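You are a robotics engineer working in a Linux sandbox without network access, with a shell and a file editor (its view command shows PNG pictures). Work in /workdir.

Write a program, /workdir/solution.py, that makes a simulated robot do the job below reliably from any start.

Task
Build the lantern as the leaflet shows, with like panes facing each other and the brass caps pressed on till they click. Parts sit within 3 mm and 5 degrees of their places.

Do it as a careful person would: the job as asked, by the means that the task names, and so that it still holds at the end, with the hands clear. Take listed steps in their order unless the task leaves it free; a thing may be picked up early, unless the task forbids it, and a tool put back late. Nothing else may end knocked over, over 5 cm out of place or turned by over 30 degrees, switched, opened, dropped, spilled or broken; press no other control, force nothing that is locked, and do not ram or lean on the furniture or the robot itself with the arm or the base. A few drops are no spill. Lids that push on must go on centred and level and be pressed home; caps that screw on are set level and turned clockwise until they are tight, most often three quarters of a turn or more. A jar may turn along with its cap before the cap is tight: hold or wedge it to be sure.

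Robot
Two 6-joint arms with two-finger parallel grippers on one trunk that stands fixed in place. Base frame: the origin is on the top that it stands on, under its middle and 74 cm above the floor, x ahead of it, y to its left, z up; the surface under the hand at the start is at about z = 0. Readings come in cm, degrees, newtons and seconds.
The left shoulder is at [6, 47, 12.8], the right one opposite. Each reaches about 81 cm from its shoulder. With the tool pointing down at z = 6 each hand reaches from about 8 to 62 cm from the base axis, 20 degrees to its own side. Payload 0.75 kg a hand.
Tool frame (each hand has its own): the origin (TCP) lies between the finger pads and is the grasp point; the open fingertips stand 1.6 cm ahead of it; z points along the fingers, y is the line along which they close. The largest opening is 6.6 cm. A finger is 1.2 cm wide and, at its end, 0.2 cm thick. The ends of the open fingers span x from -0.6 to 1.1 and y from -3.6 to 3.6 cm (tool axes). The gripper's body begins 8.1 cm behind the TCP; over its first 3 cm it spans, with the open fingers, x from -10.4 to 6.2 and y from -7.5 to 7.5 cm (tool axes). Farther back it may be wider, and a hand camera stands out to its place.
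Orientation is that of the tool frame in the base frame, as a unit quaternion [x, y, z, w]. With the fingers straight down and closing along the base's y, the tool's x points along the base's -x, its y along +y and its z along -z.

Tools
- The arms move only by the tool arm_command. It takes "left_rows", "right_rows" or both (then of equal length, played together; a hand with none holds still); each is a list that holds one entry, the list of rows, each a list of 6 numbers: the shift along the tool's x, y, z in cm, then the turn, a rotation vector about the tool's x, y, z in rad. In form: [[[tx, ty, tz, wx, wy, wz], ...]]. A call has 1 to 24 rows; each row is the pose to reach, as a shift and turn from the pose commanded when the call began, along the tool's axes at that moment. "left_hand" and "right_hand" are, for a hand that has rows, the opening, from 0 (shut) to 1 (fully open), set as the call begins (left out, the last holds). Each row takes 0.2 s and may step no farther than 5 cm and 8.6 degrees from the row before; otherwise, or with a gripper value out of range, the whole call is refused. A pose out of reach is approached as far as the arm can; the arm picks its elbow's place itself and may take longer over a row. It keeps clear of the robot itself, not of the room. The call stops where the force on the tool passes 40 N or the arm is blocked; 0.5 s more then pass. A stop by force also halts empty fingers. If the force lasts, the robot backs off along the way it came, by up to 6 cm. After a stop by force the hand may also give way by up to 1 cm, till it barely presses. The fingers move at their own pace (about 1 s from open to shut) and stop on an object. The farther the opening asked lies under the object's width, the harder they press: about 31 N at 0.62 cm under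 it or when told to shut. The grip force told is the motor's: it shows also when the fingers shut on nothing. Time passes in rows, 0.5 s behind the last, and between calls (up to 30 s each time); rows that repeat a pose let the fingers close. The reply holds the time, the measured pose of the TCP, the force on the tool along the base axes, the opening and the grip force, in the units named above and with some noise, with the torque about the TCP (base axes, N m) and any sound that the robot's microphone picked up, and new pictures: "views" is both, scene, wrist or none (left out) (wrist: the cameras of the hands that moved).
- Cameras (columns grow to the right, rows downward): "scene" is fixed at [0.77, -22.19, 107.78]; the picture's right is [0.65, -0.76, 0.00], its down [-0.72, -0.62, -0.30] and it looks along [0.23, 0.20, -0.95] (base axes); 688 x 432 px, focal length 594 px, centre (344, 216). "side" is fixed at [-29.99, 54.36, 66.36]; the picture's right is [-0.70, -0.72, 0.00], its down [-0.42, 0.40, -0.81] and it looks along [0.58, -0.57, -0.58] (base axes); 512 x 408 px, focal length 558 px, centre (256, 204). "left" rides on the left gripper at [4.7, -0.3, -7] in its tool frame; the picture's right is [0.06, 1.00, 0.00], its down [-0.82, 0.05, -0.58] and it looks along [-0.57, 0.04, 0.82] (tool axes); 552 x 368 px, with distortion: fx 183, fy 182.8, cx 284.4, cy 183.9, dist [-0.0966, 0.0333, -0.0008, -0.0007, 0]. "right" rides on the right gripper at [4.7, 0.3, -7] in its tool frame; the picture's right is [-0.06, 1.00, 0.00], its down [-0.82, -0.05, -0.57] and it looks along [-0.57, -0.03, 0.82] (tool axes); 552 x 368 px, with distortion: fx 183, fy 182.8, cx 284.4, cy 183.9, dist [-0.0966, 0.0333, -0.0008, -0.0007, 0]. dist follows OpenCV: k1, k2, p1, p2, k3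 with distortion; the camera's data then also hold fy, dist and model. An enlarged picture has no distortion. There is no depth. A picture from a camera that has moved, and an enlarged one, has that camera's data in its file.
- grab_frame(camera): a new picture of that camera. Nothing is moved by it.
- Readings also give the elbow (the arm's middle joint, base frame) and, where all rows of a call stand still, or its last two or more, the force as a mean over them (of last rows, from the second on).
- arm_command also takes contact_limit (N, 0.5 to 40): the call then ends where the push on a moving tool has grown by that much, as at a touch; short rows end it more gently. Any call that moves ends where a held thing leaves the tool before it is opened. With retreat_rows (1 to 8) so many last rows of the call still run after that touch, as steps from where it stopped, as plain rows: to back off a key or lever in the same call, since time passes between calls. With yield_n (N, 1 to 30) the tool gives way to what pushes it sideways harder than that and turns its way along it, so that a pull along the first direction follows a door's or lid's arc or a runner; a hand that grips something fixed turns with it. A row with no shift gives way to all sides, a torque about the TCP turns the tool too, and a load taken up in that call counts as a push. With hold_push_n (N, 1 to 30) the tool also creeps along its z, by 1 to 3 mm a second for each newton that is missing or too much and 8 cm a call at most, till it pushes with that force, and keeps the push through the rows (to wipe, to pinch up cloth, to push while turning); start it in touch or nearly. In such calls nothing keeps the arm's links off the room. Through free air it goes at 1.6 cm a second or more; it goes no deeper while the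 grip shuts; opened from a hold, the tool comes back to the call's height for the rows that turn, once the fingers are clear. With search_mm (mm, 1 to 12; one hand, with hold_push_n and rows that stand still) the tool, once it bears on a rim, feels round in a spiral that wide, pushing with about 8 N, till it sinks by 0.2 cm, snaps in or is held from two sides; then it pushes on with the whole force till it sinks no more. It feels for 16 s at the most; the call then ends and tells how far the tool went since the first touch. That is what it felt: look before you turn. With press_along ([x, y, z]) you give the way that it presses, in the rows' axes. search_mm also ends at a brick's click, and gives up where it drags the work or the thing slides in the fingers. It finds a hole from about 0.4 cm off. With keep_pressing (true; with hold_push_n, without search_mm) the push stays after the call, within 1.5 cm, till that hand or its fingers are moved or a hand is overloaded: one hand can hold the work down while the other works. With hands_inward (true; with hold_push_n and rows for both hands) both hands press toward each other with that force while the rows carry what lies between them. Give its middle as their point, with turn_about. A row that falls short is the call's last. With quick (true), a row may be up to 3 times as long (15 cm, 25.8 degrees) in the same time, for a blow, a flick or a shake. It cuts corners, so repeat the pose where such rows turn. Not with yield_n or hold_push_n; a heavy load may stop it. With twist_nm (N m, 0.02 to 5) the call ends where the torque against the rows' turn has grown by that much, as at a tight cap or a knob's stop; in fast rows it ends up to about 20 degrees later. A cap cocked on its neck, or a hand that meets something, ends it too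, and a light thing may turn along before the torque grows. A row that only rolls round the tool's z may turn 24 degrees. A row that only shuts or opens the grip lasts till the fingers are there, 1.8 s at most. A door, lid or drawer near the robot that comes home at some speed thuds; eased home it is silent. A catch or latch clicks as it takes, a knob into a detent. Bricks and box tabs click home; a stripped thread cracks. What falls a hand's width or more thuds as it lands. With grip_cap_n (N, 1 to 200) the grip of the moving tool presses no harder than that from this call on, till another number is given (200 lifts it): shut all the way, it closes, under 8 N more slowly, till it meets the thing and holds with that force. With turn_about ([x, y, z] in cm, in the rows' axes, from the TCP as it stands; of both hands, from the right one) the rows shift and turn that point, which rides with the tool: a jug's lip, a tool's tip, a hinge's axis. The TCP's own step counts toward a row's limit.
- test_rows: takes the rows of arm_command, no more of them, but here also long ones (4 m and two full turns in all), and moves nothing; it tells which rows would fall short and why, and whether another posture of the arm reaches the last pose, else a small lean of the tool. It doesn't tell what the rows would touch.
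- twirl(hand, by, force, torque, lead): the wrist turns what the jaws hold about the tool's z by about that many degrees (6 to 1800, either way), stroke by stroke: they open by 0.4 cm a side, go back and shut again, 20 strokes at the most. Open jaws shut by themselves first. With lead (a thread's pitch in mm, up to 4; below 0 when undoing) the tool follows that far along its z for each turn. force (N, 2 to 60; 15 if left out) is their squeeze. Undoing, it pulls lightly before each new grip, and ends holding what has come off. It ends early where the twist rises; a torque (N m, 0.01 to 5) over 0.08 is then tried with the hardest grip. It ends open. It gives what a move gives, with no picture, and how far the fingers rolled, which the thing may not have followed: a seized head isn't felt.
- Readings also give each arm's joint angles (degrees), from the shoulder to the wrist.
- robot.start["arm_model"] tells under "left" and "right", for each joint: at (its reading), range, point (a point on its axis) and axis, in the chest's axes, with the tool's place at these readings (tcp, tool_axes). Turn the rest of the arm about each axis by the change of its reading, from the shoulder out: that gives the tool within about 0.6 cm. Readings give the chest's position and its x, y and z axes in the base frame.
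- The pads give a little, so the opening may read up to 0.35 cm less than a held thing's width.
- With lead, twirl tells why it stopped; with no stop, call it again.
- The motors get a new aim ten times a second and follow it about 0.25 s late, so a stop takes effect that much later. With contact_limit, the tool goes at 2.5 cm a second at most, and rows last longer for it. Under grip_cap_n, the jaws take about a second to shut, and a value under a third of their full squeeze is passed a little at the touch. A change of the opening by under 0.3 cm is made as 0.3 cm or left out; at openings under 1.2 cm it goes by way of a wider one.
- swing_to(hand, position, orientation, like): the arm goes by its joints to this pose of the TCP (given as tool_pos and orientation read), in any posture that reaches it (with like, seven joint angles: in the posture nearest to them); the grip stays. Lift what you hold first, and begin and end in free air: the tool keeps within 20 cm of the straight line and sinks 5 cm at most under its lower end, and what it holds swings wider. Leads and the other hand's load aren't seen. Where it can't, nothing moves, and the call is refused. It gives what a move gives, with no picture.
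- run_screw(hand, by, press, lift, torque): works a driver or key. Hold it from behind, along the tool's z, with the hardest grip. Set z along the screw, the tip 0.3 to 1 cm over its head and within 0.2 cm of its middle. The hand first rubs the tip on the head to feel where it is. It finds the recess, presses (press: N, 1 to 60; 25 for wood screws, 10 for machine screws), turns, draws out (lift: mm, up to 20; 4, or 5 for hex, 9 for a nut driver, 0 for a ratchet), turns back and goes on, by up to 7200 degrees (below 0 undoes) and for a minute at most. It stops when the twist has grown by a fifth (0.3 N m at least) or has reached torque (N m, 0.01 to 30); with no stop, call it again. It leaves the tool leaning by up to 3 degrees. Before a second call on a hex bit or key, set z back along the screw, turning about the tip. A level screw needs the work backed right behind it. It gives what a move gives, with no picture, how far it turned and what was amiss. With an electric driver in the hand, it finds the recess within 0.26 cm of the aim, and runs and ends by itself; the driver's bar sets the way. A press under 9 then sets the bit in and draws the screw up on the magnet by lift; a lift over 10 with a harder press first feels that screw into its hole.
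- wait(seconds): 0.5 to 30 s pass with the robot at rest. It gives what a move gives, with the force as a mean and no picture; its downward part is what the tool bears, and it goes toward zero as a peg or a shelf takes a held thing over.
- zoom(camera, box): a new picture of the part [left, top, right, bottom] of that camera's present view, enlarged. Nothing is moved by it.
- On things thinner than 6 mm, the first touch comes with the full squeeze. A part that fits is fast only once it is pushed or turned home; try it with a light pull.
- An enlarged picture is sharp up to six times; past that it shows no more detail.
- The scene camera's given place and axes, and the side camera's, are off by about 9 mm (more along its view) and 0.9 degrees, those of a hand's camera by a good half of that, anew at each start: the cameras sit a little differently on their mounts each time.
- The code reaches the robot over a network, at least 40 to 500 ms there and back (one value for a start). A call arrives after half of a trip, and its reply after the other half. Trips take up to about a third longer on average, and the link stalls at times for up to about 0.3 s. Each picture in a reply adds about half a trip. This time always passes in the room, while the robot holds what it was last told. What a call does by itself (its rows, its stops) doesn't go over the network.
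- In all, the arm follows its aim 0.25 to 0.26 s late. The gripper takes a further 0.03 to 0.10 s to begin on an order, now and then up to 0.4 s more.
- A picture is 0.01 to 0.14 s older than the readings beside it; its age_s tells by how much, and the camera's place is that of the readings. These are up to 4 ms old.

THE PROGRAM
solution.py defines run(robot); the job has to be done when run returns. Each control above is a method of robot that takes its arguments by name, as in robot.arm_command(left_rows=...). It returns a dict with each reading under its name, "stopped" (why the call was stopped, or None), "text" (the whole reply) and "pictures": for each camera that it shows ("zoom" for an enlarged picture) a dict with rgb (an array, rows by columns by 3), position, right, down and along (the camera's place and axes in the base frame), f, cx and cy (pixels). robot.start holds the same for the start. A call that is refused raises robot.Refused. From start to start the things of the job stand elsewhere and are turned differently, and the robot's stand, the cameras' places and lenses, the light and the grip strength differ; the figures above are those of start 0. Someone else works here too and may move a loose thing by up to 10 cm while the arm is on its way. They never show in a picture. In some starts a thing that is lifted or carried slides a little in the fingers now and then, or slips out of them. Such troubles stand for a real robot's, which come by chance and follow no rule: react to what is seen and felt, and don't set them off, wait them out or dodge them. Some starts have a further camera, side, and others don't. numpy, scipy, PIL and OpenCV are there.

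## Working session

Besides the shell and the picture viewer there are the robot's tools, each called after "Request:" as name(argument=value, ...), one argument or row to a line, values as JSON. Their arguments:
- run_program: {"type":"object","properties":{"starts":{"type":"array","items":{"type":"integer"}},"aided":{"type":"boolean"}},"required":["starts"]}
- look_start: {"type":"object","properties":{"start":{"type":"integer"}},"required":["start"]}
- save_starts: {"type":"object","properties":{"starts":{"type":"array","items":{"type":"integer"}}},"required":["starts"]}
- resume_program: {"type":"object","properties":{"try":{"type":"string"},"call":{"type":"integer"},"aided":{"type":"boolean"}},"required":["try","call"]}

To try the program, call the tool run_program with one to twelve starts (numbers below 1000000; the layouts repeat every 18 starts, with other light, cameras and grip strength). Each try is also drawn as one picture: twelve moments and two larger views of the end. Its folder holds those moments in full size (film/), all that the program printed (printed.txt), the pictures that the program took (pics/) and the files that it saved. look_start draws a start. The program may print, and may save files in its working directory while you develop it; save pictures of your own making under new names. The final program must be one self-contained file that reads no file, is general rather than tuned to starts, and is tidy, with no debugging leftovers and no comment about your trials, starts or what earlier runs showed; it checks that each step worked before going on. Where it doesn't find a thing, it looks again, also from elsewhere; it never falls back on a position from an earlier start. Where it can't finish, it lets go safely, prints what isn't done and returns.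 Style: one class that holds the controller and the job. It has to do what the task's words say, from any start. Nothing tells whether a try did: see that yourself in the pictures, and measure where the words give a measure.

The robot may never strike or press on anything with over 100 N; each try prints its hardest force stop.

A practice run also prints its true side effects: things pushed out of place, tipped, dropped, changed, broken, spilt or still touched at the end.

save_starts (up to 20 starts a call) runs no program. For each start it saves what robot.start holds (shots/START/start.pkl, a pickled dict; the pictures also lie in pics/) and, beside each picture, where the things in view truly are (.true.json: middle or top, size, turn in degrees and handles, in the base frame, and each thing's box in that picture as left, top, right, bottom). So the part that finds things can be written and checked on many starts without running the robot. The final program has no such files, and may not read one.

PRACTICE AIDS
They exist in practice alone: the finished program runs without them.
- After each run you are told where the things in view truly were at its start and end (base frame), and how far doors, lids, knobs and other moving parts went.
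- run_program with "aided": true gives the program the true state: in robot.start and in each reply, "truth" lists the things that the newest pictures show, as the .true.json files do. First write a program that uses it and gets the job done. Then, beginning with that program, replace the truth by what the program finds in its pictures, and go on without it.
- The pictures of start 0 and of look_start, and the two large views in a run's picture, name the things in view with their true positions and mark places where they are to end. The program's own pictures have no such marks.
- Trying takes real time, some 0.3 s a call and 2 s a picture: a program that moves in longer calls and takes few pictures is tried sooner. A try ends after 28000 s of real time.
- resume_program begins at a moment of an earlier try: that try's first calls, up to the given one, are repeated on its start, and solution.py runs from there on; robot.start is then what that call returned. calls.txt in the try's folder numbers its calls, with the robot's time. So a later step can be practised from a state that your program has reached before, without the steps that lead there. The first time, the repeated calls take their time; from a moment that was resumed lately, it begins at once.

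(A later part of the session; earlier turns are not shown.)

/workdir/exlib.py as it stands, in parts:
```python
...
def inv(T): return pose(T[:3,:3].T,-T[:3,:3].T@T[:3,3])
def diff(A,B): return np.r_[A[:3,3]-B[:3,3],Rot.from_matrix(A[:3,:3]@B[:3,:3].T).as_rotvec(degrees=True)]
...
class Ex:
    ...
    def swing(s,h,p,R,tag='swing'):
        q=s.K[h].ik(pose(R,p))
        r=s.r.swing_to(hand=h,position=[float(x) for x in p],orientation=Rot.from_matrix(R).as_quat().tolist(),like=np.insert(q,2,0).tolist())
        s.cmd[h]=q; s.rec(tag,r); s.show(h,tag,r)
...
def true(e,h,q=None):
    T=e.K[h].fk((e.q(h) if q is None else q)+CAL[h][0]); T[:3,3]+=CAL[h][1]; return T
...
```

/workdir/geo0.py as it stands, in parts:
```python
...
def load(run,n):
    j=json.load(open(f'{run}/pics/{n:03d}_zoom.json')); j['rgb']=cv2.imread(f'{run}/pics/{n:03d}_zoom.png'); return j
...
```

```bash
cd /workdir; python3 - <<'E'
import json,glob,pickle,numpy as np
for s in range(18):
    th={}
    for f in sorted(glob.glob(f'shots/{s}/pics/*.true.json')):
        for t in json.load(open(f))['things']: th[(t['name'],tuple(t['centre']))]=t
    b=[t for t in th.values() if t['name']=='lantern base'][0]['centre']
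    st=pickle.load(open(f'shots/{s}/start.pkl','rb'))
    o=f"{s} base {b[:2]} side={'side' in st['pictures']} L{np.round(st['left_tool_pos']).tolist()} R{np.round(st['right_tool_pos']).tolist()}\n    "
    for t in th.values():
        if t['name'] in('battery candle','brass cap','lantern lid'):
            o+=f"{t['name'].split()[-1]}({t['centre'][0]-b[0]:.0f},{t['centre'][1]-b[1]:.0f},{t['centre'][2]}|{t['tilt']}) "
    print(o)
E
cat runs/007_start0/printed.txt | tail -30; cat ex3.py
```

```text
0 base [28.5, -3.0] side=True L[33.0, 12.0, 23.0] R[31.0, -17.0, 26.0]
    candle(3,14,4.4|0) lid(-2,-17,3.5|0) cap(-6,-37,2.4|0) cap(13,-42,1.0|0) cap(11,10,2.4|0) cap(12,0,2.4|0) 
1 base [28.5, -3.0] side=True L[33.0, 12.0, 23.0] R[34.0, -11.0, 23.0]
    candle(-19,-10,3.0|0) lid(-5,-16,3.5|0) cap(9,-42,1.0|0) cap(-14,-2,2.4|0) cap(-0,11,2.4|0) cap(-13,-24,2.4|0) 
2 base [33.5, -8.0] side=True L[35.0, 5.0, 23.0] R[31.0, -28.0, 31.0]
    candle(-8,-11,4.5|4) lid(-13,-30,3.5|0) cap(-19,7,1.0|0) cap(-3,-26,2.4|0) cap(17,-28,1.0|0) cap(10,-11,2.4|0) 
3 base [33.5, -8.0] side=True L[40.0, 47.0, 30.0] R[33.0, -32.0, 30.0]
    candle(-18,-17,3.0|0) lid(-10,-27,3.5|0) cap(14,-9,2.4|0) cap(9,-45,0.9|89) cap(-12,-0,2.4|0) cap(17,-26,1.0|0) 
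4 base [28.5, -3.0] side=True L[33.0, 14.0, 24.0] R[34.0, -11.0, 24.0]
    candle(0,16,4.4|0) lid(-9,-26,3.5|0) cap(11,-0,2.4|0) cap(-16,-24,1.0|0) cap(-2,-37,2.4|0) cap(16,-39,1.0|0) 
5 base [28.5, -3.0] side=True L[33.0, 12.0, 23.0] R[32.0, -16.0, 24.0]
    candle(-20,-4,2.0|90) lid(-16,-24,2.9|20) cap(1,14,2.4|0) cap(-5,-24,2.4|0) cap(10,7,2.4|0) cap(-10,-3,2.5|8) 
6 base [33.5, -8.0] side=True L[28.0, 9.0, 28.0] R[27.0, -10.0, 28.0]
    candle(-5,14,4.4|0) lid(-5,-32,3.5|0) cap(14,-31,2.4|0) cap(-16,3,1.0|0) cap(11,3,2.4|0) cap(-10,-5,2.4|0) 
7 base [28.5, -8.0] side=True L[35.0, 4.0, 23.0] R[30.0, -19.0, 29.0]
    candle(-19,7,3.0|0) lid(10,-42,3.0|22) cap(11,-13,2.4|0) cap(-11,-26,2.4|0) cap(-19,-22,1.0|0) cap(-17,-27,1.0|0) 
8 base [28.5, -8.0] side=True L[35.0, 5.0, 23.0] R[28.0, -22.0, 32.0]
    candle(-14,-8,4.4|0) lid(-17,-25,2.9|19) cap(17,-28,1.0|0) cap(0,-25,2.4|0) cap(1,19,2.4|0) cap(-11,-2,2.4|0) 
9 base [28.5, -3.0] side=True L[32.0, 15.0, 24.0] R[33.0, -13.0, 24.0]
    candle(-18,6,3.0|0) lid(-4,-35,3.5|0) cap(-6,-20,2.4|0) cap(-16,-14,1.0|0) cap(-10,2,2.4|0) cap(8,-42,1.0|0) 
10 base [28.5, -3.0] side=True L[31.0, 17.0, 24.0] R[33.0, -13.0, 24.0]
    candle(-1,17,4.4|0) lid(-17,-28,2.8|16) cap(11,9,2.4|0) cap(-19,-16,0.9|90) cap(-8,-39,2.4|0) cap(18,-24,1.0|0) 
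11 base [33.5, -3.0] side=True L[34.0, 8.0, 23.0] R[31.0, -18.0, 29.0]
    candle(-12,1,4.4|0) lid(-20,-12,2.1|0) cap(12,-42,1.0|0) cap(0,-28,2.4|0) cap(3,-10,2.5|9) cap(16,-29,1.0|0) 
12 base [28.5, -3.0] side=True L[27.0, 10.0, 28.0] R[32.0, -16.0, 27.0]
    candle(-11,8,4.5|3) lid(-19,-15,2.1|0) cap(-2,-29,2.4|0) cap(-0,-22,2.4|0) cap(-17,1,1.0|0) cap(-3,-45,0.9|89) 
13 base [33.5, -8.0] side=True L[34.0, 10.0, 26.0] R[32.0, -15.0, 24.0]
    candle(-18,0,3.0|0) lid(-7,-35,3.5|0) cap(-7,13,2.4|0) cap(-10,1,2.5|12) cap(-20,-24,0.9|90) cap(16,-36,1.0|0) 
14 base [38.5, -3.0] side=True L[35.0, 7.0, 23.0] R[28.0, -21.0, 32.0]
    candle(-19,-2,3.0|0) lid(-13,-34,3.5|0) cap(-19,-10,1.0|0) cap(7,-42,1.0|0) cap(-18,-23,1.0|0) cap(-15,-9,1.0|0) 
15 base [28.5, -3.0] side=True L[34.0, 11.0, 23.0] R[33.0, -12.0, 23.0]
    candle(1,15,4.4|0) lid(3,-43,2.4|6) cap(-11,-35,2.4|0) cap(0,-24,2.4|0) cap(-4,-23,2.4|0) 
16 base [38.5, -3.0] side=True L[34.0, 10.0, 23.0] R[42.0, -35.0, 24.0]
    candle(-8,-18,4.4|0) lid(-16,-35,3.2|29) cap(-14,-18,2.4|0) cap(11,-46,0.9|90) cap(-10,-1,2.5|10) cap(3,13,2.4|0) 
17 base [33.5, -8.0] side=True L[31.0, 74.0, 22.0] R[34.0, -10.0, 24.0]
    candle(20,25,2.0|90) lid(-10,-36,3.5|0) cap(14,3,2.4|0) cap(-5,10,2.5|8) cap(-16,-20,0.9|90) cap(11,-4,2.4|0) 
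fix left t=25.1 [37.57 13.03 12.55] q [49.83 22.09 79.35 -6.52 78.25 48.29] lag [-0.04 -0.34  0.34  0.02 -0.44 -0.3 ] F [1.9, -2.8, 4.3] w 4.01  
   true [37.03 13.44 12.49] want [37, 13.5, 12.5]
q left t=27.5 [37.59 12.98 12.5 ] q [49.84 22.15 79.37 -6.5  78.12 48.02] lag [-0.05 -0.4   0.32  0.01 -0.31 -0.03] F [0.9, -1.6, 7.9] w 2.11  
go left t=29.8 [37.71 12.92 21.  ] q [49.83 22.3  62.8  -6.49 95.69 47.99] lag [-0.03 -2.1  -0.73 -0.01  0.37  0.22] F [-3.5, 4.8, -7.5] w 2.11  
   true [37.12 13.33 20.95] want [37, 13.5, 22]
swing right t=31.9 [27.67 -9.42 13.42] q [  43.88    1.11  124.78   75.52   38.62 -100.98] lag [ 0.39 -0.01 -0.72  0.76 -0.63 -0.46] F [-5.1, -7.8, 0.7] w 6.59  
go left t=33.9 [28.49  4.81 21.27] q [64.61 24.2  59.3  -6.43 95.82 63.1 ] lag [ 0.25  0.2  -1.88 -0.07  0.7   0.16] F [-8.0, 15.9, -7.3] w 2.11  
   true [28.    5.4  21.22] want [28, 5, 21]
go left t=38.2 [28.49  4.47 21.28] q [ 64.82  25.02  57.96  -6.52  96.44 -26.41] lag [ 0.04 -0.62 -0.54  0.02  0.08 -0.32] F [-0.9, 0.3, 2.7] w 2.11  
   true [28.    5.08 21.24] want [28, 5, 21]
go left t=42.4 [28.48  4.43 21.18] q [  64.84   25.06   58.09   -6.5    96.22 -115.37] lag [ 0.01 -0.67 -0.67  0.    0.3  -0.36] F [-3.2, 6.2, -3.8] w 2.11  
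   true [28.    5.02 21.14] want [28, 5, 21]
go left t=49.4 [28.81 11.09 23.61] q [60.55 13.41 71.11 -6.41 95.81 58.41] lag [-0.14 -2.22  0.35 -0.09 -0.11  0.41] F [7.1, -12.7, 3.9] w 2.11  
   true [28.1  11.57 23.5 ] want [28, 12, 24]
swing right t=52.4 [ 29.99 -19.86  21.34] q [48.61  1.59 90.91 -0.18 89.01 50.73] lag [ 0.07 -0.15 -0.98 -0.06  0.48  0.23] F [-6.8, -7.4, -5.7] w 6.59  
go right t=54.5 [ 35.77 -19.82  15.78] q [42.55  9.75 91.01 -0.29 79.52 44.62] lag [-0.2   0.22 -0.42  0.05 -0.62  0.01] F [-2.1, -1.3, 1.7] w 3.31  
fix right t=55.6 [ 36.22 -19.63  14.83] q [42.33 11.07 91.03 -0.31 78.33 44.59] lag [-0.19  0.12 -0.47  0.13 -0.05  0.04] F [-2.0, -1.0, 3.2] w 3.31  
   true [ 36.16 -19.4   14.91] want [36, -19.5, 15]
go right t=56.8 [ 36.28 -19.55  10.79] q [42.33 13.01 96.3  -0.3  70.69 44.71] lag [ 0.02 -0.38  0.48  0.06 -0.64 -0.08] F [1.0, 0.1, 4.2] w 3.31  
fix right t=57.9 [ 35.95 -19.84   9.88] q [42.33 13.15 97.97 -0.3  69.39 44.71] lag [ 0.04  0.1  -0.31  0.12  0.03 -0.16] F [0.1, 0.8, 4.8] w 3.31  
   true [ 35.9  -19.64   9.95] want [36, -19.5, 10]
q right t=60.5 [ 35.94 -19.85   9.73] q [42.33 13.33 97.99 -0.28 69.39 44.71] lag [ 0.04 -0.08 -0.33  0.1   0.03 -0.16] F [-2.0, -0.1, 5.1] w 0.51  
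go right t=63.0 [ 35.97 -19.74  20.97] q [42.38 10.28 80.35 -0.2  91.4  44.83] lag [-0.04 -1.6  -1.45 -0.04  0.47 -0.21] F [-0.3, 0.2, -7.0] w 0.49  
   true [ 35.89 -19.54  21.03] want [36, -19.5, 22]
go right t=64.6 [ 28.18 -13.99  21.44] q [56.26  8.61 81.71 -0.32 91.43 58.73] lag [-0.15 -2.09  0.09  0.08 -0.29 -0.33] F [6.8, 9.6, 1.5] w 0.49  
   true [ 28.07 -13.76  21.5 ] want [28, -14, 22]
go left t=68.1 [27.38  4.5  24.15] q [ 53.55  -1.44 101.26  35.23  44.37 -59.08] lag [-0.38  0.08  0.04  1.26  0.09 -1.16] F [-0.1, -2.2, 3.8] w 2.11  
   true [27.85  5.09 25.01] want [28, 5, 24]
go right t=71.9 [ 28.17 -14.06  21.49] q [ 56.17   8.4   81.87  -0.21  91.37 -21.28] lag [-0.05 -1.88 -0.07 -0.03 -0.23 -0.32] F [4.5, 8.3, 1.3] w 0.49  
   true [ 28.06 -13.83  21.56] want [28, -14, 22]
def run(robot):
    e=Ex(robot)
    try:
        tswing(e,'right',[28,-22,24],tool(90,55))
        tswing(e,'left',[30,14,22],DOWN)
        for yaw in (0,-90,-179):
            tgo(e,'left',[30,14,22],Rz(yaw)@DOWN,fix=0)
            aim(e,"right",[30,14,28],4,"grip")
        tgo(e,'left',[37,13.5,21],DOWN)
        aim(e,'left',[37,16,12],2,'rack')
        tgo(e,'left',[37,13.5,17],DOWN,hand=0.6)
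        aim(e,'left',[37,13.5,14],3,'posttop')
        tgo(e,'left',[37,13.5,12.5],DOWN)
        e.qs('left',[e.cmd['left']]*6,hand=0.0)
        aim(e,'left',[37,13.5,9],1.5,'held')
        tgo(e,'left',[37,13.5,22],DOWN,fix=0)
        aim(e,'left',[37,13.5,18],1.5,'held')
        tswing(e,'right',[28,-9,14],tool(90,55))
        for yaw in (0,-90,-179):
            tgo(e,'left',[28,5,21],Rz(yaw)@DOWN,fix=0)
            aim(e,'right',[28,5,16],2,'post')
            aim(e,'right',[28,5,11],6,'tenon')
        aim(e,'scene',[37,13.5,3],6,'hole')
        tgo(e,'left',[28,12,24],DOWN,fix=0)
        tswing(e,'right',[30,-19.5,22],DOWN)
        aim(e,'right',[36,-24,8],2,'panes')
        tgo(e,'right',[36,-19.5,15],DOWN,hand=0.5)
        tgo(e,'right',[36,-19.5,10],DOWN)
        e.qs('right',[e.cmd['right']]*6,hand=0.0)
        aim(e,'right',[36,-19.5,5],1.5,'held')
        tgo(e,'right',[36,-19.5,22],DOWN,fix=0)
        tgo(e,'right',[28,-14,22],DOWN,fix=0)
        tgo(e,'left',[28,5,24],tool(-90,50),fix=0)
        aim(e,'left',[28,-14,18],3,'pane')
        aim(e,'left',[32,-14,14],6,'pane')
        tgo(e,'right',[28,-14,22],Rz(80)@DOWN,fix=0)
        aim(e,'left',[28,-10,17],3,'pane')
        aim(e,'left',[28,-10,14],6,'pane')
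    finally: e.save()
```

View /workdir/v/scenes0.png

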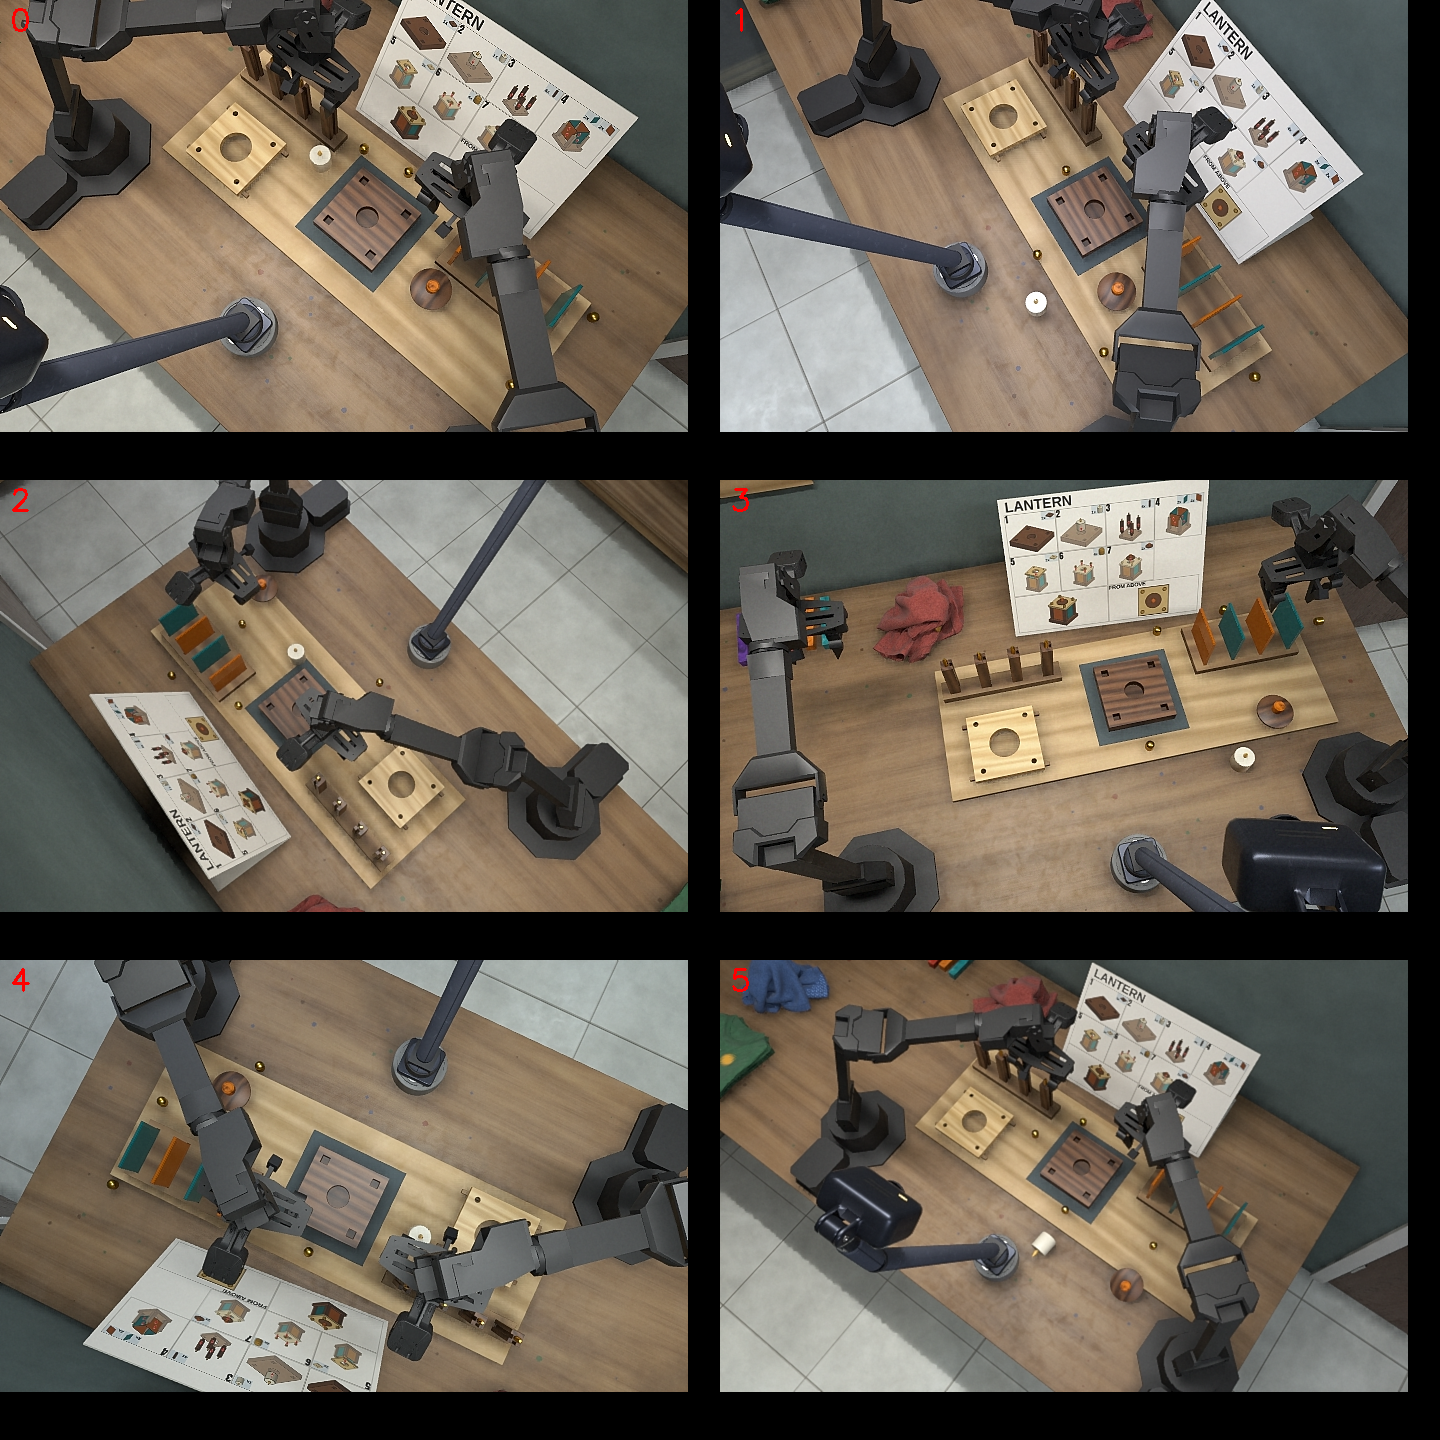

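```bash
mkdir -p /workdir/src; cd /workdir; cat > src/a_geometry.py <<'E'
"""Builds the lantern of the leaflet with two arms.

All places are kept in the board's frame: its origin lies on the table under the middle of the mat,
x points away from the robot and z up. Lengths are in cm and joint angles in degrees. Cameras and
parts are located by fitting the edges of a model of the kit to the pictures.
"""
import itertools
from types import SimpleNamespace as Record

import cv2
import numpy as np
from scipy.spatial import ConvexHull
from scipy.spatial.transform import Rotation

HANDS = ("left", "right")
UP = np.array([0.0, 0.0, 1.0])


# ---------------------------------------------------------------- poses

def pose(rotation=None, position=(0, 0, 0)):
    T = np.eye(4)
    T[:3, 3] = position
    if rotation is not None:
        T[:3, :3] = rotation
    return T


def at(x, y, z, yaw=0.0):
    return pose(spin(2, yaw), (x, y, z))


def spin(axis, degrees):
    """Rotation matrices about the x, y or z axis (0, 1, 2), for one angle or an array of them."""
    angle = np.radians(degrees)
    i, j = (axis + 1) % 3, (axis + 2) % 3
    R = np.zeros(np.shape(angle) + (3, 3))
    R[..., axis, axis] = 1
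    R[..., i, i] = R[..., j, j] = np.cos(angle)
    R[..., j, i] = np.sin(angle)
    R[..., i, j] = -R[..., j, i]
    return R


def inverse(T):
    return pose(T[:3, :3].T, -T[:3, :3].T @ T[:3, 3])


def apply(T, points):
    return np.asarray(points, float) @ T[:3, :3].T + T[:3, 3]


def shifted(T, shift):
    return pose(T[:3, :3], T[:3, 3] + shift)


def nudged(T, step):
    """T after a shift and a turn (a rotation vector, about T's origin), both in the outer axes."""
    return pose(Rotation.from_rotvec(step[3:]).as_matrix() @ T[:3, :3], T[:3, 3] + step[:3])


def offset(A, B):
    """The step that nudges B to A; both may be stacks of poses."""
    turn = Rotation.from_matrix(A[..., :3, :3] @ np.swapaxes(B[..., :3, :3], -1, -2))
    return np.concatenate([A[..., :3, 3] - B[..., :3, 3], turn.as_rotvec()], -1)


def unit(v):
    return v / (np.linalg.norm(v, axis=-1, keepdims=True) + 1e-12)


def angle_between(a, b):
    return float(np.degrees(np.arccos(np.clip(unit(a) @ unit(b), -1, 1))))


def spread(shift, turn, axes=np.eye(3)):
    """Covariance of a pose from its standard deviations (cm, degrees) along the given axes."""
    deviations = np.r_[np.broadcast_to(shift, 3), np.radians(np.broadcast_to(turn, 3))]
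    A = np.kron(np.eye(2), axes) * deviations
    return A @ A.T


def leaning(azimuth, lean, roll=0.0):
    """Tool axes that point down, leaning towards the azimuth; at roll 0 the camera is the low side."""
    return spin(2, azimuth) @ spin(1, 180.0 - lean) @ spin(2, roll)


# ---------------------------------------------------------------- shapes

def hull(points):
    """A convex solid: its planes, and its edges as rows of both ends, both normals and sharpness."""
    points = np.asarray(points, float)
    h = ConvexHull(points)
    edges = []
    for i, neighbours in enumerate(h.neighbors):
        for k, j in enumerate(neighbours):
            n, m = h.equations[i, :3], h.equations[j, :3]
            if i < j and n @ m < 0.9999:
                a, b = points[np.delete(h.simplices[i], k)]
                edges.append(np.r_[a, b, n, m, n @ m < 0.6])
    centre = (points.min(0) + points.max(0)) / 2
    return Record(planes=np.unique(h.equations.round(6), axis=0), edges=np.array(edges), centre=centre,
                  radius=np.linalg.norm(points - centre, axis=1).max())


def box(xs, ys, zs, bevel=0.0):
    corners = np.array(list(itertools.product(xs, ys, zs)), float)
    inward = np.sign(corners.mean(0) - corners) * bevel
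    return hull(np.unique(np.vstack([corners + inward * (1 - keep) for keep in np.eye(3)]), axis=0))


def ring(radius, z, centre=(0, 0), sides=28):
    a = (np.arange(sides) + 0.5) * 2 * np.pi / sides
    radius = radius * 2 / (1 + np.cos(np.pi / sides))
    return np.c_[centre[0] + radius * np.cos(a), centre[1] + radius * np.sin(a), np.full(sides, z)]


def square(half, z, centre=(0, 0)):
    return np.array([[centre[0] + i * half, centre[1] + j * half, z] for i, j in CORNERS])


def turned(*profile, sides=28):
    """A convex solid of revolution about z from pairs of radius and height."""
    return hull(np.vstack([ring(r, z, sides=sides) for r, z in profile]))


def lines(points, normal=UP, closed=True):
    """Edges that are drawn on a face, like the rim of a hole."""
    points = np.asarray(points, float)
    ends = zip(points, np.roll(points, -1, 0)) if closed else zip(points[:-1], points[1:])
    return np.array([np.r_[a, b, normal, normal, 1] for a, b in ends])


def along_edges(edges, counts):
    """Points spread evenly over the edges, and the index of the edge that each lies on."""
    index = np.repeat(np.arange(len(edges)), counts)
    share = (np.arange(len(index)) - np.repeat(np.cumsum(counts) - counts, counts) + 0.5) / counts[index]
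    return edges[index, :3] + share[:, None] * (edges[index, 3:6] - edges[index, :3]), index


def shape(solids, marks=(), grain=0.7):
    """Convex solids and marks on them, with points on their edges for clearance checks."""
    edges = np.vstack([s.edges for s in solids])
    counts = np.ceil(np.linalg.norm(edges[:, 3:6] - edges[:, :3], axis=1) / grain).astype(int)
    points = np.vstack([edges[:, :3], along_edges(edges, counts)[0]])
    points = points[np.unique((points * 2 / grain).round(), axis=0, return_index=True)[1]]
    centre = (points.min(0) + points.max(0)) / 2
    return Record(solids=solids, edges=np.vstack([edges, *marks]), points=points, centre=centre,
                  radius=np.linalg.norm(points - centre, axis=1).max())


def depth_outside(solid, points):
    """How far the points lie outside the solid; never more than their true distance."""
    return (points @ solid.planes[:, :3].T + solid.planes[:, 3]).max(-1)


def hidden(eye, points, bodies):
    """Which of the points lie behind or within one of the bodies, seen from the eye."""
    result = np.zeros(len(points), bool)
    for body in bodies:
        into = inverse(body.T)
        start, rays = apply(into, eye), (points - eye) @ into[:3, :3].T
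        lengths = (rays * rays).sum(1)
        for solid in body.shape.solids:
            share = np.clip(rays @ (solid.centre - start) / lengths, 0, 1)
            miss = ((start + share[:, None] * rays - solid.centre) ** 2).sum(1)
            near = np.flatnonzero((miss < solid.radius ** 2) & ~result)
            height = solid.planes[:, :3] @ start + solid.planes[:, 3] + 0.03
            if len(near) and height.max() > 0:
                rate = rays[near] @ solid.planes[:, :3].T + 1e-12
                crossing = -height / rate
                enter = np.where(rate < 0, crossing, 0).max(1)
                result[near] = np.maximum(enter, 0) < np.minimum(np.where(rate > 0, crossing, 1).min(1), 1)
    return result


E
cat > src/b_kit.py <<'E'
# ---------------------------------------------------------------- the kit

CORNERS = ((-1, -1), (1, -1), (1, 1), (-1, 1))
BOARD_TOP, MAT_TOP = 1.4, 1.6
BASE_HEIGHT, SOCKET_DEPTH, RECESS_DEPTH, POST_PITCH = 2.6, 1.6, 1.2, 5.0
POST_HEIGHT, PIN_HEIGHT, FRAME_HEIGHT = 10.4, 2.4, 1.4
POST_RACK = [at(8.5, y, 3.2) for y in (16.5, 23.0, 29.5, 36.0)]
PANE_RACK = [at(7.5, y, 1.4) for y in (-16.5, -22.7, -28.9, -35.1)]
FRAME_REST = at(-5.5, 28.0, 2.3)


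def post_shape():
    """The origin lies in the post's shoulder; the grooves are in its +x and -y faces."""
    tenon = hull(np.vstack([square(0.71, 0), square(0.71, -1.42), square(0.53, -SOCKET_DEPTH)]))
    pin = turned((0.45, POST_HEIGHT), (0.45, POST_HEIGHT + 1.8), (0.18, POST_HEIGHT + PIN_HEIGHT), sides=16)
    grooves = []
    for R in (np.eye(3), spin(2, -90)):
        grooves += [lines([R @ (1.1, y, z) for z in (0, POST_HEIGHT)], R[:, 0], False) for y in (-0.35, 0.35)]
        notch = ((1.1, -0.35), (0.55, -0.35), (0.55, 0.35), (1.1, 0.35))
        grooves.append(lines([R @ (x, y, POST_HEIGHT) for x, y in notch], closed=False))
    return shape([box((-1.1, 1.1), (-1.1, 1.1), (0, POST_HEIGHT)), tenon, pin], grooves)


def corner_places(pitch=POST_PITCH):
    return [(i * pitch, j * pitch) for i, j in CORNERS]


SHAPES = {
    "board": shape([box((-14.5, 14.5), (-40, 40), (0, BOARD_TOP)),
                    box((-9.5, 9.5), (-9.5, 9.5), (BOARD_TOP, MAT_TOP)),
                    box((6.5, 10.5), (13.75, 38.75), (BOARD_TOP, 3.2)),
                    box((2.0, 13.0), (-37.5, -14.1), (BOARD_TOP, 3.0))],
                   [lines(square(0.765, 3.2, T[:2, 3])) for T in POST_RACK], grain=1.5),
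    "base": shape([box((-7, 7), (-7, 7), (0, BASE_HEIGHT))],
                  [lines(square(0.765, BASE_HEIGHT, c)) for c in corner_places()]
                  + [lines(ring(2.09, BASE_HEIGHT))]),
    "post": post_shape(),
    "pane": shape([box((-4.35, 4.35), (-0.3, 0.3), (0, POST_HEIGHT))]),
    "frame": shape([box((-6.8, 6.8), (-6.8, 6.8), (0, FRAME_HEIGHT))],
                   [lines(ring(0.55, FRAME_HEIGHT, c, 12)) for c in corner_places()]
                   + [lines(ring(3.05, FRAME_HEIGHT))]),
    "candle": shape([turned((2.0, 0), (2.0, 4.3)), turned((0.35, 4.3), (0.35, 5.2), (0.1, 5.9), sides=12)]),
    "cap": shape([turned((0.9, 0), (0.9, 2.0))]),
    "lid": shape([turned((2.9, 0), (2.9, 1.0)), turned((3.7, 1.0), (3.7, 1.8)), turned((1.0, 1.8), (1.0, 4.2))]),
    "leaflet": shape([hull([(x, y, z) for x, z in ((0, 0), (14, 29), (24, 0)) for y in (-21, 21)])], grain=1.5),
}


E
cat > src/c_edges.py <<'E'
# ---------------------------------------------------------------- edges in pictures

def make_view(picture, T, covariance):
    """An undistorted picture with the pose of its camera and the covariance of that pose."""
    rgb = picture["rgb"]
    return Record(rgb=rgb, image=cv2.GaussianBlur(np.sqrt(rgb.astype(np.float32) + 4), (0, 0), 0.7),
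                  f=picture["f"], centre=np.array([picture["cx"], picture["cy"]], float),
                  size=np.array(rgb.shape[1::-1]), T=T, covariance=covariance, maps={}, blockers=[])


def camera_pose(picture):
    u, _, vt = np.linalg.svd(np.array([picture["right"], picture["down"], picture["along"]]).T)
    return pose(u @ vt, picture["position"])


def project(view, points):
    local = (points - view.T[:3, 3]) @ view.T[:3, :3]
    return local[..., :2] / np.maximum(local[..., 2:], 0.1) * view.f + view.centre


def in_picture(view, points, border=4):
    uv = project(view, points)
    ahead = (points - view.T[:3, 3]) @ view.T[:3, 2] > 1
    return ahead & ((uv > border) & (uv < view.size - border)).all(-1)


def visible_edges(view, body, bodies, step=6.0, border=4):
    """Points on the body's outline and sharp edges that the view shows, and the edges' directions.

    Both are in the body's frame, and the points lie about step pixels apart.
    """
    edges = body.shape.edges
    eye = apply(inverse(body.T), view.T[:3, 3])
    sight = eye - edges[:, :3]
    front, other = (sight * edges[:, 6:9]).sum(1) > 0, (sight * edges[:, 9:12]).sum(1) > 0
    edges = edges[(front != other) | (front & (edges[:, 12] > 0))]
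    lengths = np.linalg.norm(edges[:, 3:6] - edges[:, :3], axis=1)
    points, index = along_edges(edges, np.ceil(lengths / 0.04).astype(int))
    directions = unit(edges[:, 3:6] - edges[:, :3])[index]
    world = apply(body.T, points)
    stride = project(view, world + 0.04 * directions @ body.T[:3, :3].T) - project(view, world)
    run = np.cumsum(np.linalg.norm(stride, axis=1) * in_picture(view, world, border)) // step
    keep = np.flatnonzero(np.diff(run, prepend=0) > 0)
    keep = keep[~hidden(view.T[:3, 3], world[keep], bodies + view.blockers)]
    return points[keep], directions[keep]


def edge_geometry(view, T, points, directions):
    """World points, their pixels, the edges' normals in the picture and how a shift moves them across."""
    world = apply(T, points)
    uv = project(view, world)
    tangent = unit(project(view, world + 0.01 * directions @ T[:3, :3].T) - uv)
    normal = np.c_[-tangent[:, 1], tangent[:, 0]]
    depth = np.maximum((world - view.T[:3, 3]) @ view.T[:3, 2], 0.1)
    across = np.c_[normal * view.f, -(normal * (uv - view.centre)).sum(1)] / depth[:, None]
    return world, uv, normal, across @ view.T[:3, :3].T


def nearest_edge(view, uv, normal, reach):
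    """Distance along the normal to the likeliest edge within about reach pixels, and its strength."""
    span = int(2 * reach + 2)
    across, along = np.arange(-span - 1, span + 2), np.arange(-2.0, 3.0)
    tangent = np.c_[normal[:, 1], -normal[:, 0]]
    grid = (uv[:, None, None] - 0.5 + across[:, None, None] * normal[:, None, None]
            + along[:, None] * tangent[:, None, None]).astype(np.float32).reshape(len(uv), -1, 2)
    colours = cv2.remap(view.image, grid[..., 0], grid[..., 1], cv2.INTER_LINEAR, borderMode=cv2.BORDER_REPLICATE)
    colours = colours.reshape(len(uv), len(across), len(along), 3).mean(2)
    slope = np.sqrt(((colours[:, 2:] - colours[:, :-2]) ** 2).mean(2)) / 2
    before, peak, after = slope[:, :-2], slope[:, 1:-1], slope[:, 2:]
    distance = across[2:-2] + np.clip((before - after) / np.minimum(before - 2 * peak + after, -1e-6) / 2, -1, 1)
    strength = ((peak > before) & (peak >= after) & (peak > 0.06)) * peak / (peak + 0.25)
    best = np.arange(len(uv)), (strength * np.exp(-0.5 * (distance / reach) ** 2)).argmax(1)
    return distance[best], strength[best]


def edge_maps(view, blur):
    """Edge strength for eight directions of the normal, widened by blur pixels."""
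    if 0 not in view.maps:
        smooth = cv2.GaussianBlur(view.image, (0, 0), 0.6)
        gx, gy = cv2.Sobel(smooth, -1, 1, 0, scale=1 / 8), cv2.Sobel(smooth, -1, 0, 1, scale=1 / 8)
        xx, xy, yy = [cv2.transform(a * b, np.full((1, 3), 1 / 3)) for a, b in ((gx, gx), (gx, gy), (gy, gy))]
        maps = []
        for a in np.arange(8) * np.pi / 8:
            c, s = float(np.cos(a)), float(np.sin(a))
            across = np.maximum(c * c * xx + 2 * c * s * xy + s * s * yy, 0)
            m = np.maximum(np.sqrt(across) - 1.5 * np.sqrt(np.maximum(xx + yy - across, 0)), 0)
            m = np.maximum(m - cv2.blur(m, (9, 9)), 0)
            maps.append((255 * m / (m + 0.2)).astype(np.uint8))
        view.maps[0] = np.array(maps)
    if blur not in view.maps:
        size = 2 * blur + 1
        view.maps[blur] = np.array([cv2.blur(cv2.dilate(m, np.ones((blur | 1, blur | 1), np.uint8)), (size, size))
                                    for m in view.maps[0]])
    return view.maps[blur]


def search(groups, pivot, covariance, rng, tries=2500):
    """The likeliest step, turning about the pivot, that lays edge points on the pictures' edges.

    Each group is a view, world points and their normals in that picture. Steps are drawn from the
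    covariance, and the best are bred on ever sharper edge maps.
    """
    values, vectors = np.linalg.eigh(covariance)
    root = vectors * np.sqrt(np.maximum(values, 0))
    groups = [(view, points - pivot, np.round(np.arctan2(n[:, 1], n[:, 0]) * 8 / np.pi).astype(int) % 8)
              for view, points, n in groups if len(points)]
    if not groups:
        return np.zeros(6)

    def pixels(view, points, draws):
        steps = draws @ root.T
        R = view.T[:3, :3].T @ Rotation.from_rotvec(steps[:, 3:]).as_matrix()
        origin = (pivot + steps[:, :3] - view.T[:3, 3]) @ view.T[:3, :3]
        local = R.astype(np.float32) @ points.T.astype(np.float32) + origin[:, :, None].astype(np.float32)
        return local[:, :2] * (view.f / np.maximum(local[:, 2:], 0.1)) + view.centre[:, None].astype(np.float32)

    draws = rng.normal(size=(tries, 6))
    draws[0] = 0
    widths = [np.median(pixels(view, points, draws[:60]).std(0).max(0)) for view, points, _ in groups]
    for scatter in (0.3, 0.15, 0.07, 0.03, 0.0):
        total = np.zeros(len(draws))
        for (view, points, direction), width in zip(groups, widths):
            blur = min((1, 2, 4, 8), key=lambda b: abs(b - 0.6 * scatter * width))
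            u, v = pixels(view, points, draws).astype(np.int32).transpose(1, 0, 2)
            inside = (u >= 0) & (u < view.size[0]) & (v >= 0) & (v < view.size[1])
            total += (edge_maps(view, blur)[direction, v * inside, u * inside] * inside).sum(1)
        total *= 1 - 0.008 * (draws ** 2).sum(1)
        best = draws[np.argsort(-total)[:30]]
        draws = np.vstack([best, np.repeat(best, 30, 0) + scatter * rng.normal(size=(900, 6))])
    return root @ best[0]


def adjust(views, bodies, free, reaches=(4, 3, 2, 1.5, 1.2)):
    """Fits the views' poses and those of the free bodies together to the edges in the pictures.

    Each of them has a pose T to start from and a prior with a covariance. They get their new T and
    its covariance `fitted`; each body gets the share of its edges that were found, and their number.
    """
    movers = views + free
    block = {id(m): slice(6 * k, 6 * k + 6) for k, m in enumerate(movers)}
    prior = np.zeros((6 * len(movers),) * 2)
    for m in movers:
        prior[block[id(m)], block[id(m)]] = np.linalg.inv(m.covariance + spread(1e-3, 1e-3))
    for turn, reach in enumerate(reaches):
        if turn in (0, 2):
            seen = [(v, b, *visible_edges(v, b, bodies)) for v in views for b in bodies]
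            seen = [entry for entry in seen if len(entry[2])]
        terms = []
        for view, body, points, directions in seen:
            world, uv, normal, across = edge_geometry(view, body.T, points, directions)
            J = np.zeros((len(uv), len(prior)))
            for m, sign in ((view, -1), (body, 1)):
                if id(m) in block:
                    J[:, block[id(m)]] = sign * np.c_[across, np.cross(world - m.T[:3, 3], across)]
            slack = np.hypot(0.6, 0.03 * np.linalg.norm(across, axis=1))
            terms.append((J, *nearest_edge(view, uv, normal, reach), slack))
        H, step = prior, np.zeros(len(prior))
        if terms:
            J, distance, strength, slack = [np.concatenate(column) for column in zip(*terms)]
            pull = prior @ np.concatenate([offset(m.prior, m.T) for m in movers])
            for _ in range(4):
                weight = 0.3 * strength / slack ** 2 / (1 + ((distance - J @ step) / (reach * slack)) ** 2) ** 2
                H = prior + J.T @ (J * weight[:, None])
                step = np.linalg.solve(H, pull + J.T @ (weight * distance))
        for m in movers:
            m.T = nudged(m.T, step[block[id(m)]])
    fitted = np.linalg.inv(H)
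    for m in movers:
        m.fitted = fitted[block[id(m)], block[id(m)]]
    for m in views + bodies:
        found = [strength * (abs(distance - J @ step) < 1.5 * slack)
                 for (J, distance, strength, slack), (v, b, _, _) in zip(terms, seen) if m is v or m is b]
        m.count = sum(map(len, found))
        m.match = sum(f.sum() for f in found) / max(m.count, 1)


E
cat > dev.py <<'E'
import pickle,json,glob,time,sys,os
for f in ('a_geometry','b_kit','c_edges'): exec(open(f'/workdir/src/{f}.py').read())
np.set_printoptions(precision=2,suppress=True,linewidth=200)
def body(kind,T,cov=None): return Record(kind=kind,shape=SHAPES[kind],T=T,prior=T,covariance=cov)
def kit(): return [body('board',np.eye(4)),body('base',at(0,0,1.6)),body('frame',FRAME_REST)]+[body('post',T) for T in POST_RACK]+[body('pane',T) for T in PANE_RACK]
def truths(s):
    th={}
    for f in sorted(glob.glob(f'/workdir/shots/{s}/pics/*.true.json')):
        for t in json.load(open(f))['things']: th[(t['name'],tuple(t['centre']))]=t
    return list(th.values())
def overlay(view,bodies,sc=1,step=4,col=(0,255,0)):
    im=cv2.resize(view.rgb[:,:,::-1],None,fx=sc,fy=sc,interpolation=cv2.INTER_CUBIC)
    for b in bodies:
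        p,d=visible_edges(view,b,bodies,step)
        for u in project(view,apply(b.T,p))*sc: im[int(u[1]),int(u[0])]=col
    return im
def tile(ims,cols):
    h=max(i.shape[0] for i in ims); w=max(i.shape[1] for i in ims)
    out=np.zeros((h*((len(ims)+cols-1)//cols),w*cols,3),np.uint8)
    for k,i in enumerate(ims): out[k//cols*h:k//cols*h+i.shape[0],k%cols*w:k%cols*w+i.shape[1]]=i
    return out
E
cat > t1.py <<'E'
exec(open('dev.py').read())
rng=np.random.default_rng(0); out={}
for s in range(18):
    st=pickle.load(open(f'shots/{s}/start.pkl','rb')); b=[t for t in truths(s) if t['name']=='lantern base'][0]['centre']
    for cam in('scene','side'):
        t0=time.time()
        p=st['pictures'][cam]; T=at(-b[0],-b[1],0)@camera_pose(p)
        v=make_view(p,T,spread(0.8,0.7)); v.prior=T; B=kit()
        g=[]
        for x in B:
            pts,d=visible_edges(v,x,B,9); w,uv,n,_=edge_geometry(v,x.T,pts,d); g.append((w,n))
        step=search([(v,np.vstack([a for a,_ in g]),np.vstack([a for _,a in g]))],T[:3,3],v.covariance,rng)
        M=nudged(pose(None,T[:3,3]),step)@pose(None,-T[:3,3]); v.T=inverse(M)@T
        t1=time.time(); adjust([v],B,[])
        o=offset(v.T,T); print(s,cam,o[:3],np.degrees(o[3:]),'%.2f'%v.match,v.count,'%.2f %.2f'%(t1-t0,time.time()-t1))
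        v.maps={}; out[s,cam]=v
pickle.dump(out,open('v/fixed.pkl','wb'))
E
python3 t1.py
```

```text
0 scene [ 0.6   0.35 -0.78] [0.42 0.15 0.12] 0.57 980 0.34 0.13
0 side [-0.03  0.38  0.25] [-0.36  0.1   0.15] 0.58 910 0.24 0.11
1 scene [-0.2   0.41 -0.01] [-0.97  0.32 -0.35] 0.59 898 0.48 0.20
1 side [-0.55 -0.    1.26] [-0.16  0.01  0.05] 0.52 830 0.44 0.28
2 scene [-0.24  0.13  2.06] [0.48 0.49 0.33] 0.55 746 0.49 0.25
2 side [-0.09  0.01  0.08] [ 0.14 -0.02 -0.3 ] 0.53 566 0.34 0.22
3 scene [-1.14  0.48  1.28] [-0.05 -0.12 -0.22] 0.73 836 0.49 0.23
3 side [-0.19  0.17  0.55] [0.29 0.05 0.28] 0.60 745 0.28 0.22
4 scene [ 0.36 -0.19  0.46] [ 0.36 -0.13 -0.07] 0.50 832 0.49 0.23
4 side [-0.69 -0.77  1.57] [0.12 0.02 0.06] 0.58 809 0.42 0.25
5 scene [ 0.25  0.32 -0.88] [-0.35  0.24  0.36] 0.53 755 0.44 0.21
5 side [ 0.4  -0.74 -0.28] [ 0.64 -0.39 -0.19] 0.64 850 0.25 0.11
6 scene [-0.35 -0.32 -0.18] [-0.81 -0.49 -0.18] 0.63 759 0.20 0.09
6 side [-0.28  0.09  0.49] [0.32 0.11 0.24] 0.51 720 0.17 0.09
7 scene [ 0.08 -0.31  0.24] [ 0.22 -0.09 -0.33] 0.52 835 0.24 0.10
7 side [0.08 0.22 0.07] [-0.15 -0.23  0.11] 0.60 873 0.20 0.12
8 scene [ 0.11  0.72 -0.78] [ 1.44  0.06 -0.12] 0.54 750 0.22 0.11
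8 side [-0.54 -0.17  0.1 ] [-0.41  0.4   0.08] 0.54 538 0.15 0.10
9 scene [ 0.14 -1.49  0.41] [ 0.08 -0.48 -0.07] 0.61 940 0.23 0.12
9 side [-0.06  0.37  0.14] [-0.03  0.12 -0.05] 0.62 666 0.19 0.11
10 scene [-0.2   0.28 -0.78] [-0.48 -0.09 -0.01] 0.51 641 0.19 0.10
10 side [ 0.11 -0.48 -0.63] [-0.03 -0.12  0.14] 0.52 915 0.25 0.12
11 scene [ 0.18  0.26 -0.37] [ 0.09 -0.16  1.51] 0.58 946 0.27 0.12
11 side [-0.32 -0.73  0.61] [0.18 0.08 0.15] 0.57 507 0.16 0.10
12 scene [-0.92  0.1  -0.59] [ 0.28 -0.17  0.42] 0.63 1016 0.28 0.12
12 side [-0.02  0.01  0.03] [ 0.6   0.18 -0.32] 0.53 710 0.20 0.11
13 scene [-0.39  0.54 -0.96] [-0.42 -0.04 -0.21] 0.55 968 0.26 0.12
13 side [ 0.48 -0.35  1.11] [ 0.36 -0.13 -0.04] 0.66 702 0.19 0.12
14 scene [-1.2  -0.53 -0.56] [0.89 0.24 0.47] 0.63 888 0.25 0.12
14 side [-0.38 -0.26  0.24] [ 0.3  -0.11  0.48] 0.57 787 0.21 0.11
15 scene [-0.93 -0.3   0.95] [-0.72  0.75 -0.47] 0.61 975 0.28 0.12
15 side [-0.36  0.33  0.51] [-0.03  0.03  0.28] 0.66 902 0.22 0.11
16 scene [-0.22  0.52  0.9 ] [ 0.69 -0.07  0.31] 0.64 748 0.21 0.10
16 side [0.16 0.46 0.02] [ 0.11 -0.26 -0.05] 0.54 793 0.21 0.11
17 scene [-0.33  0.61  0.12] [ 1.11  0.18 -0.44] 0.64 844 0.25 0.12
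17 side [-0.41  0.59  0.4 ] [-0.14  0.17 -0.19] 0.68 774 0.21 0.12
```

```bash
cd /workdir; cat > t2.py <<'E'
exec(open('dev.py').read())
from scipy.optimize import least_squares
V=pickle.load(open('v/fixed.pkl','rb'))
ims=[]
for s,c in((3,'scene'),(3,'side'),(5,'scene'),(5,'side')):
    v=V[s,c]; B=kit()+[body('leaflet',at(19,0.5,0,-4))]
    ims.append(overlay(v,B,1,3))
cv2.imwrite('v/a.png',tile(ims,2))
E
python3 t2.py
```

```text
(no output)
```

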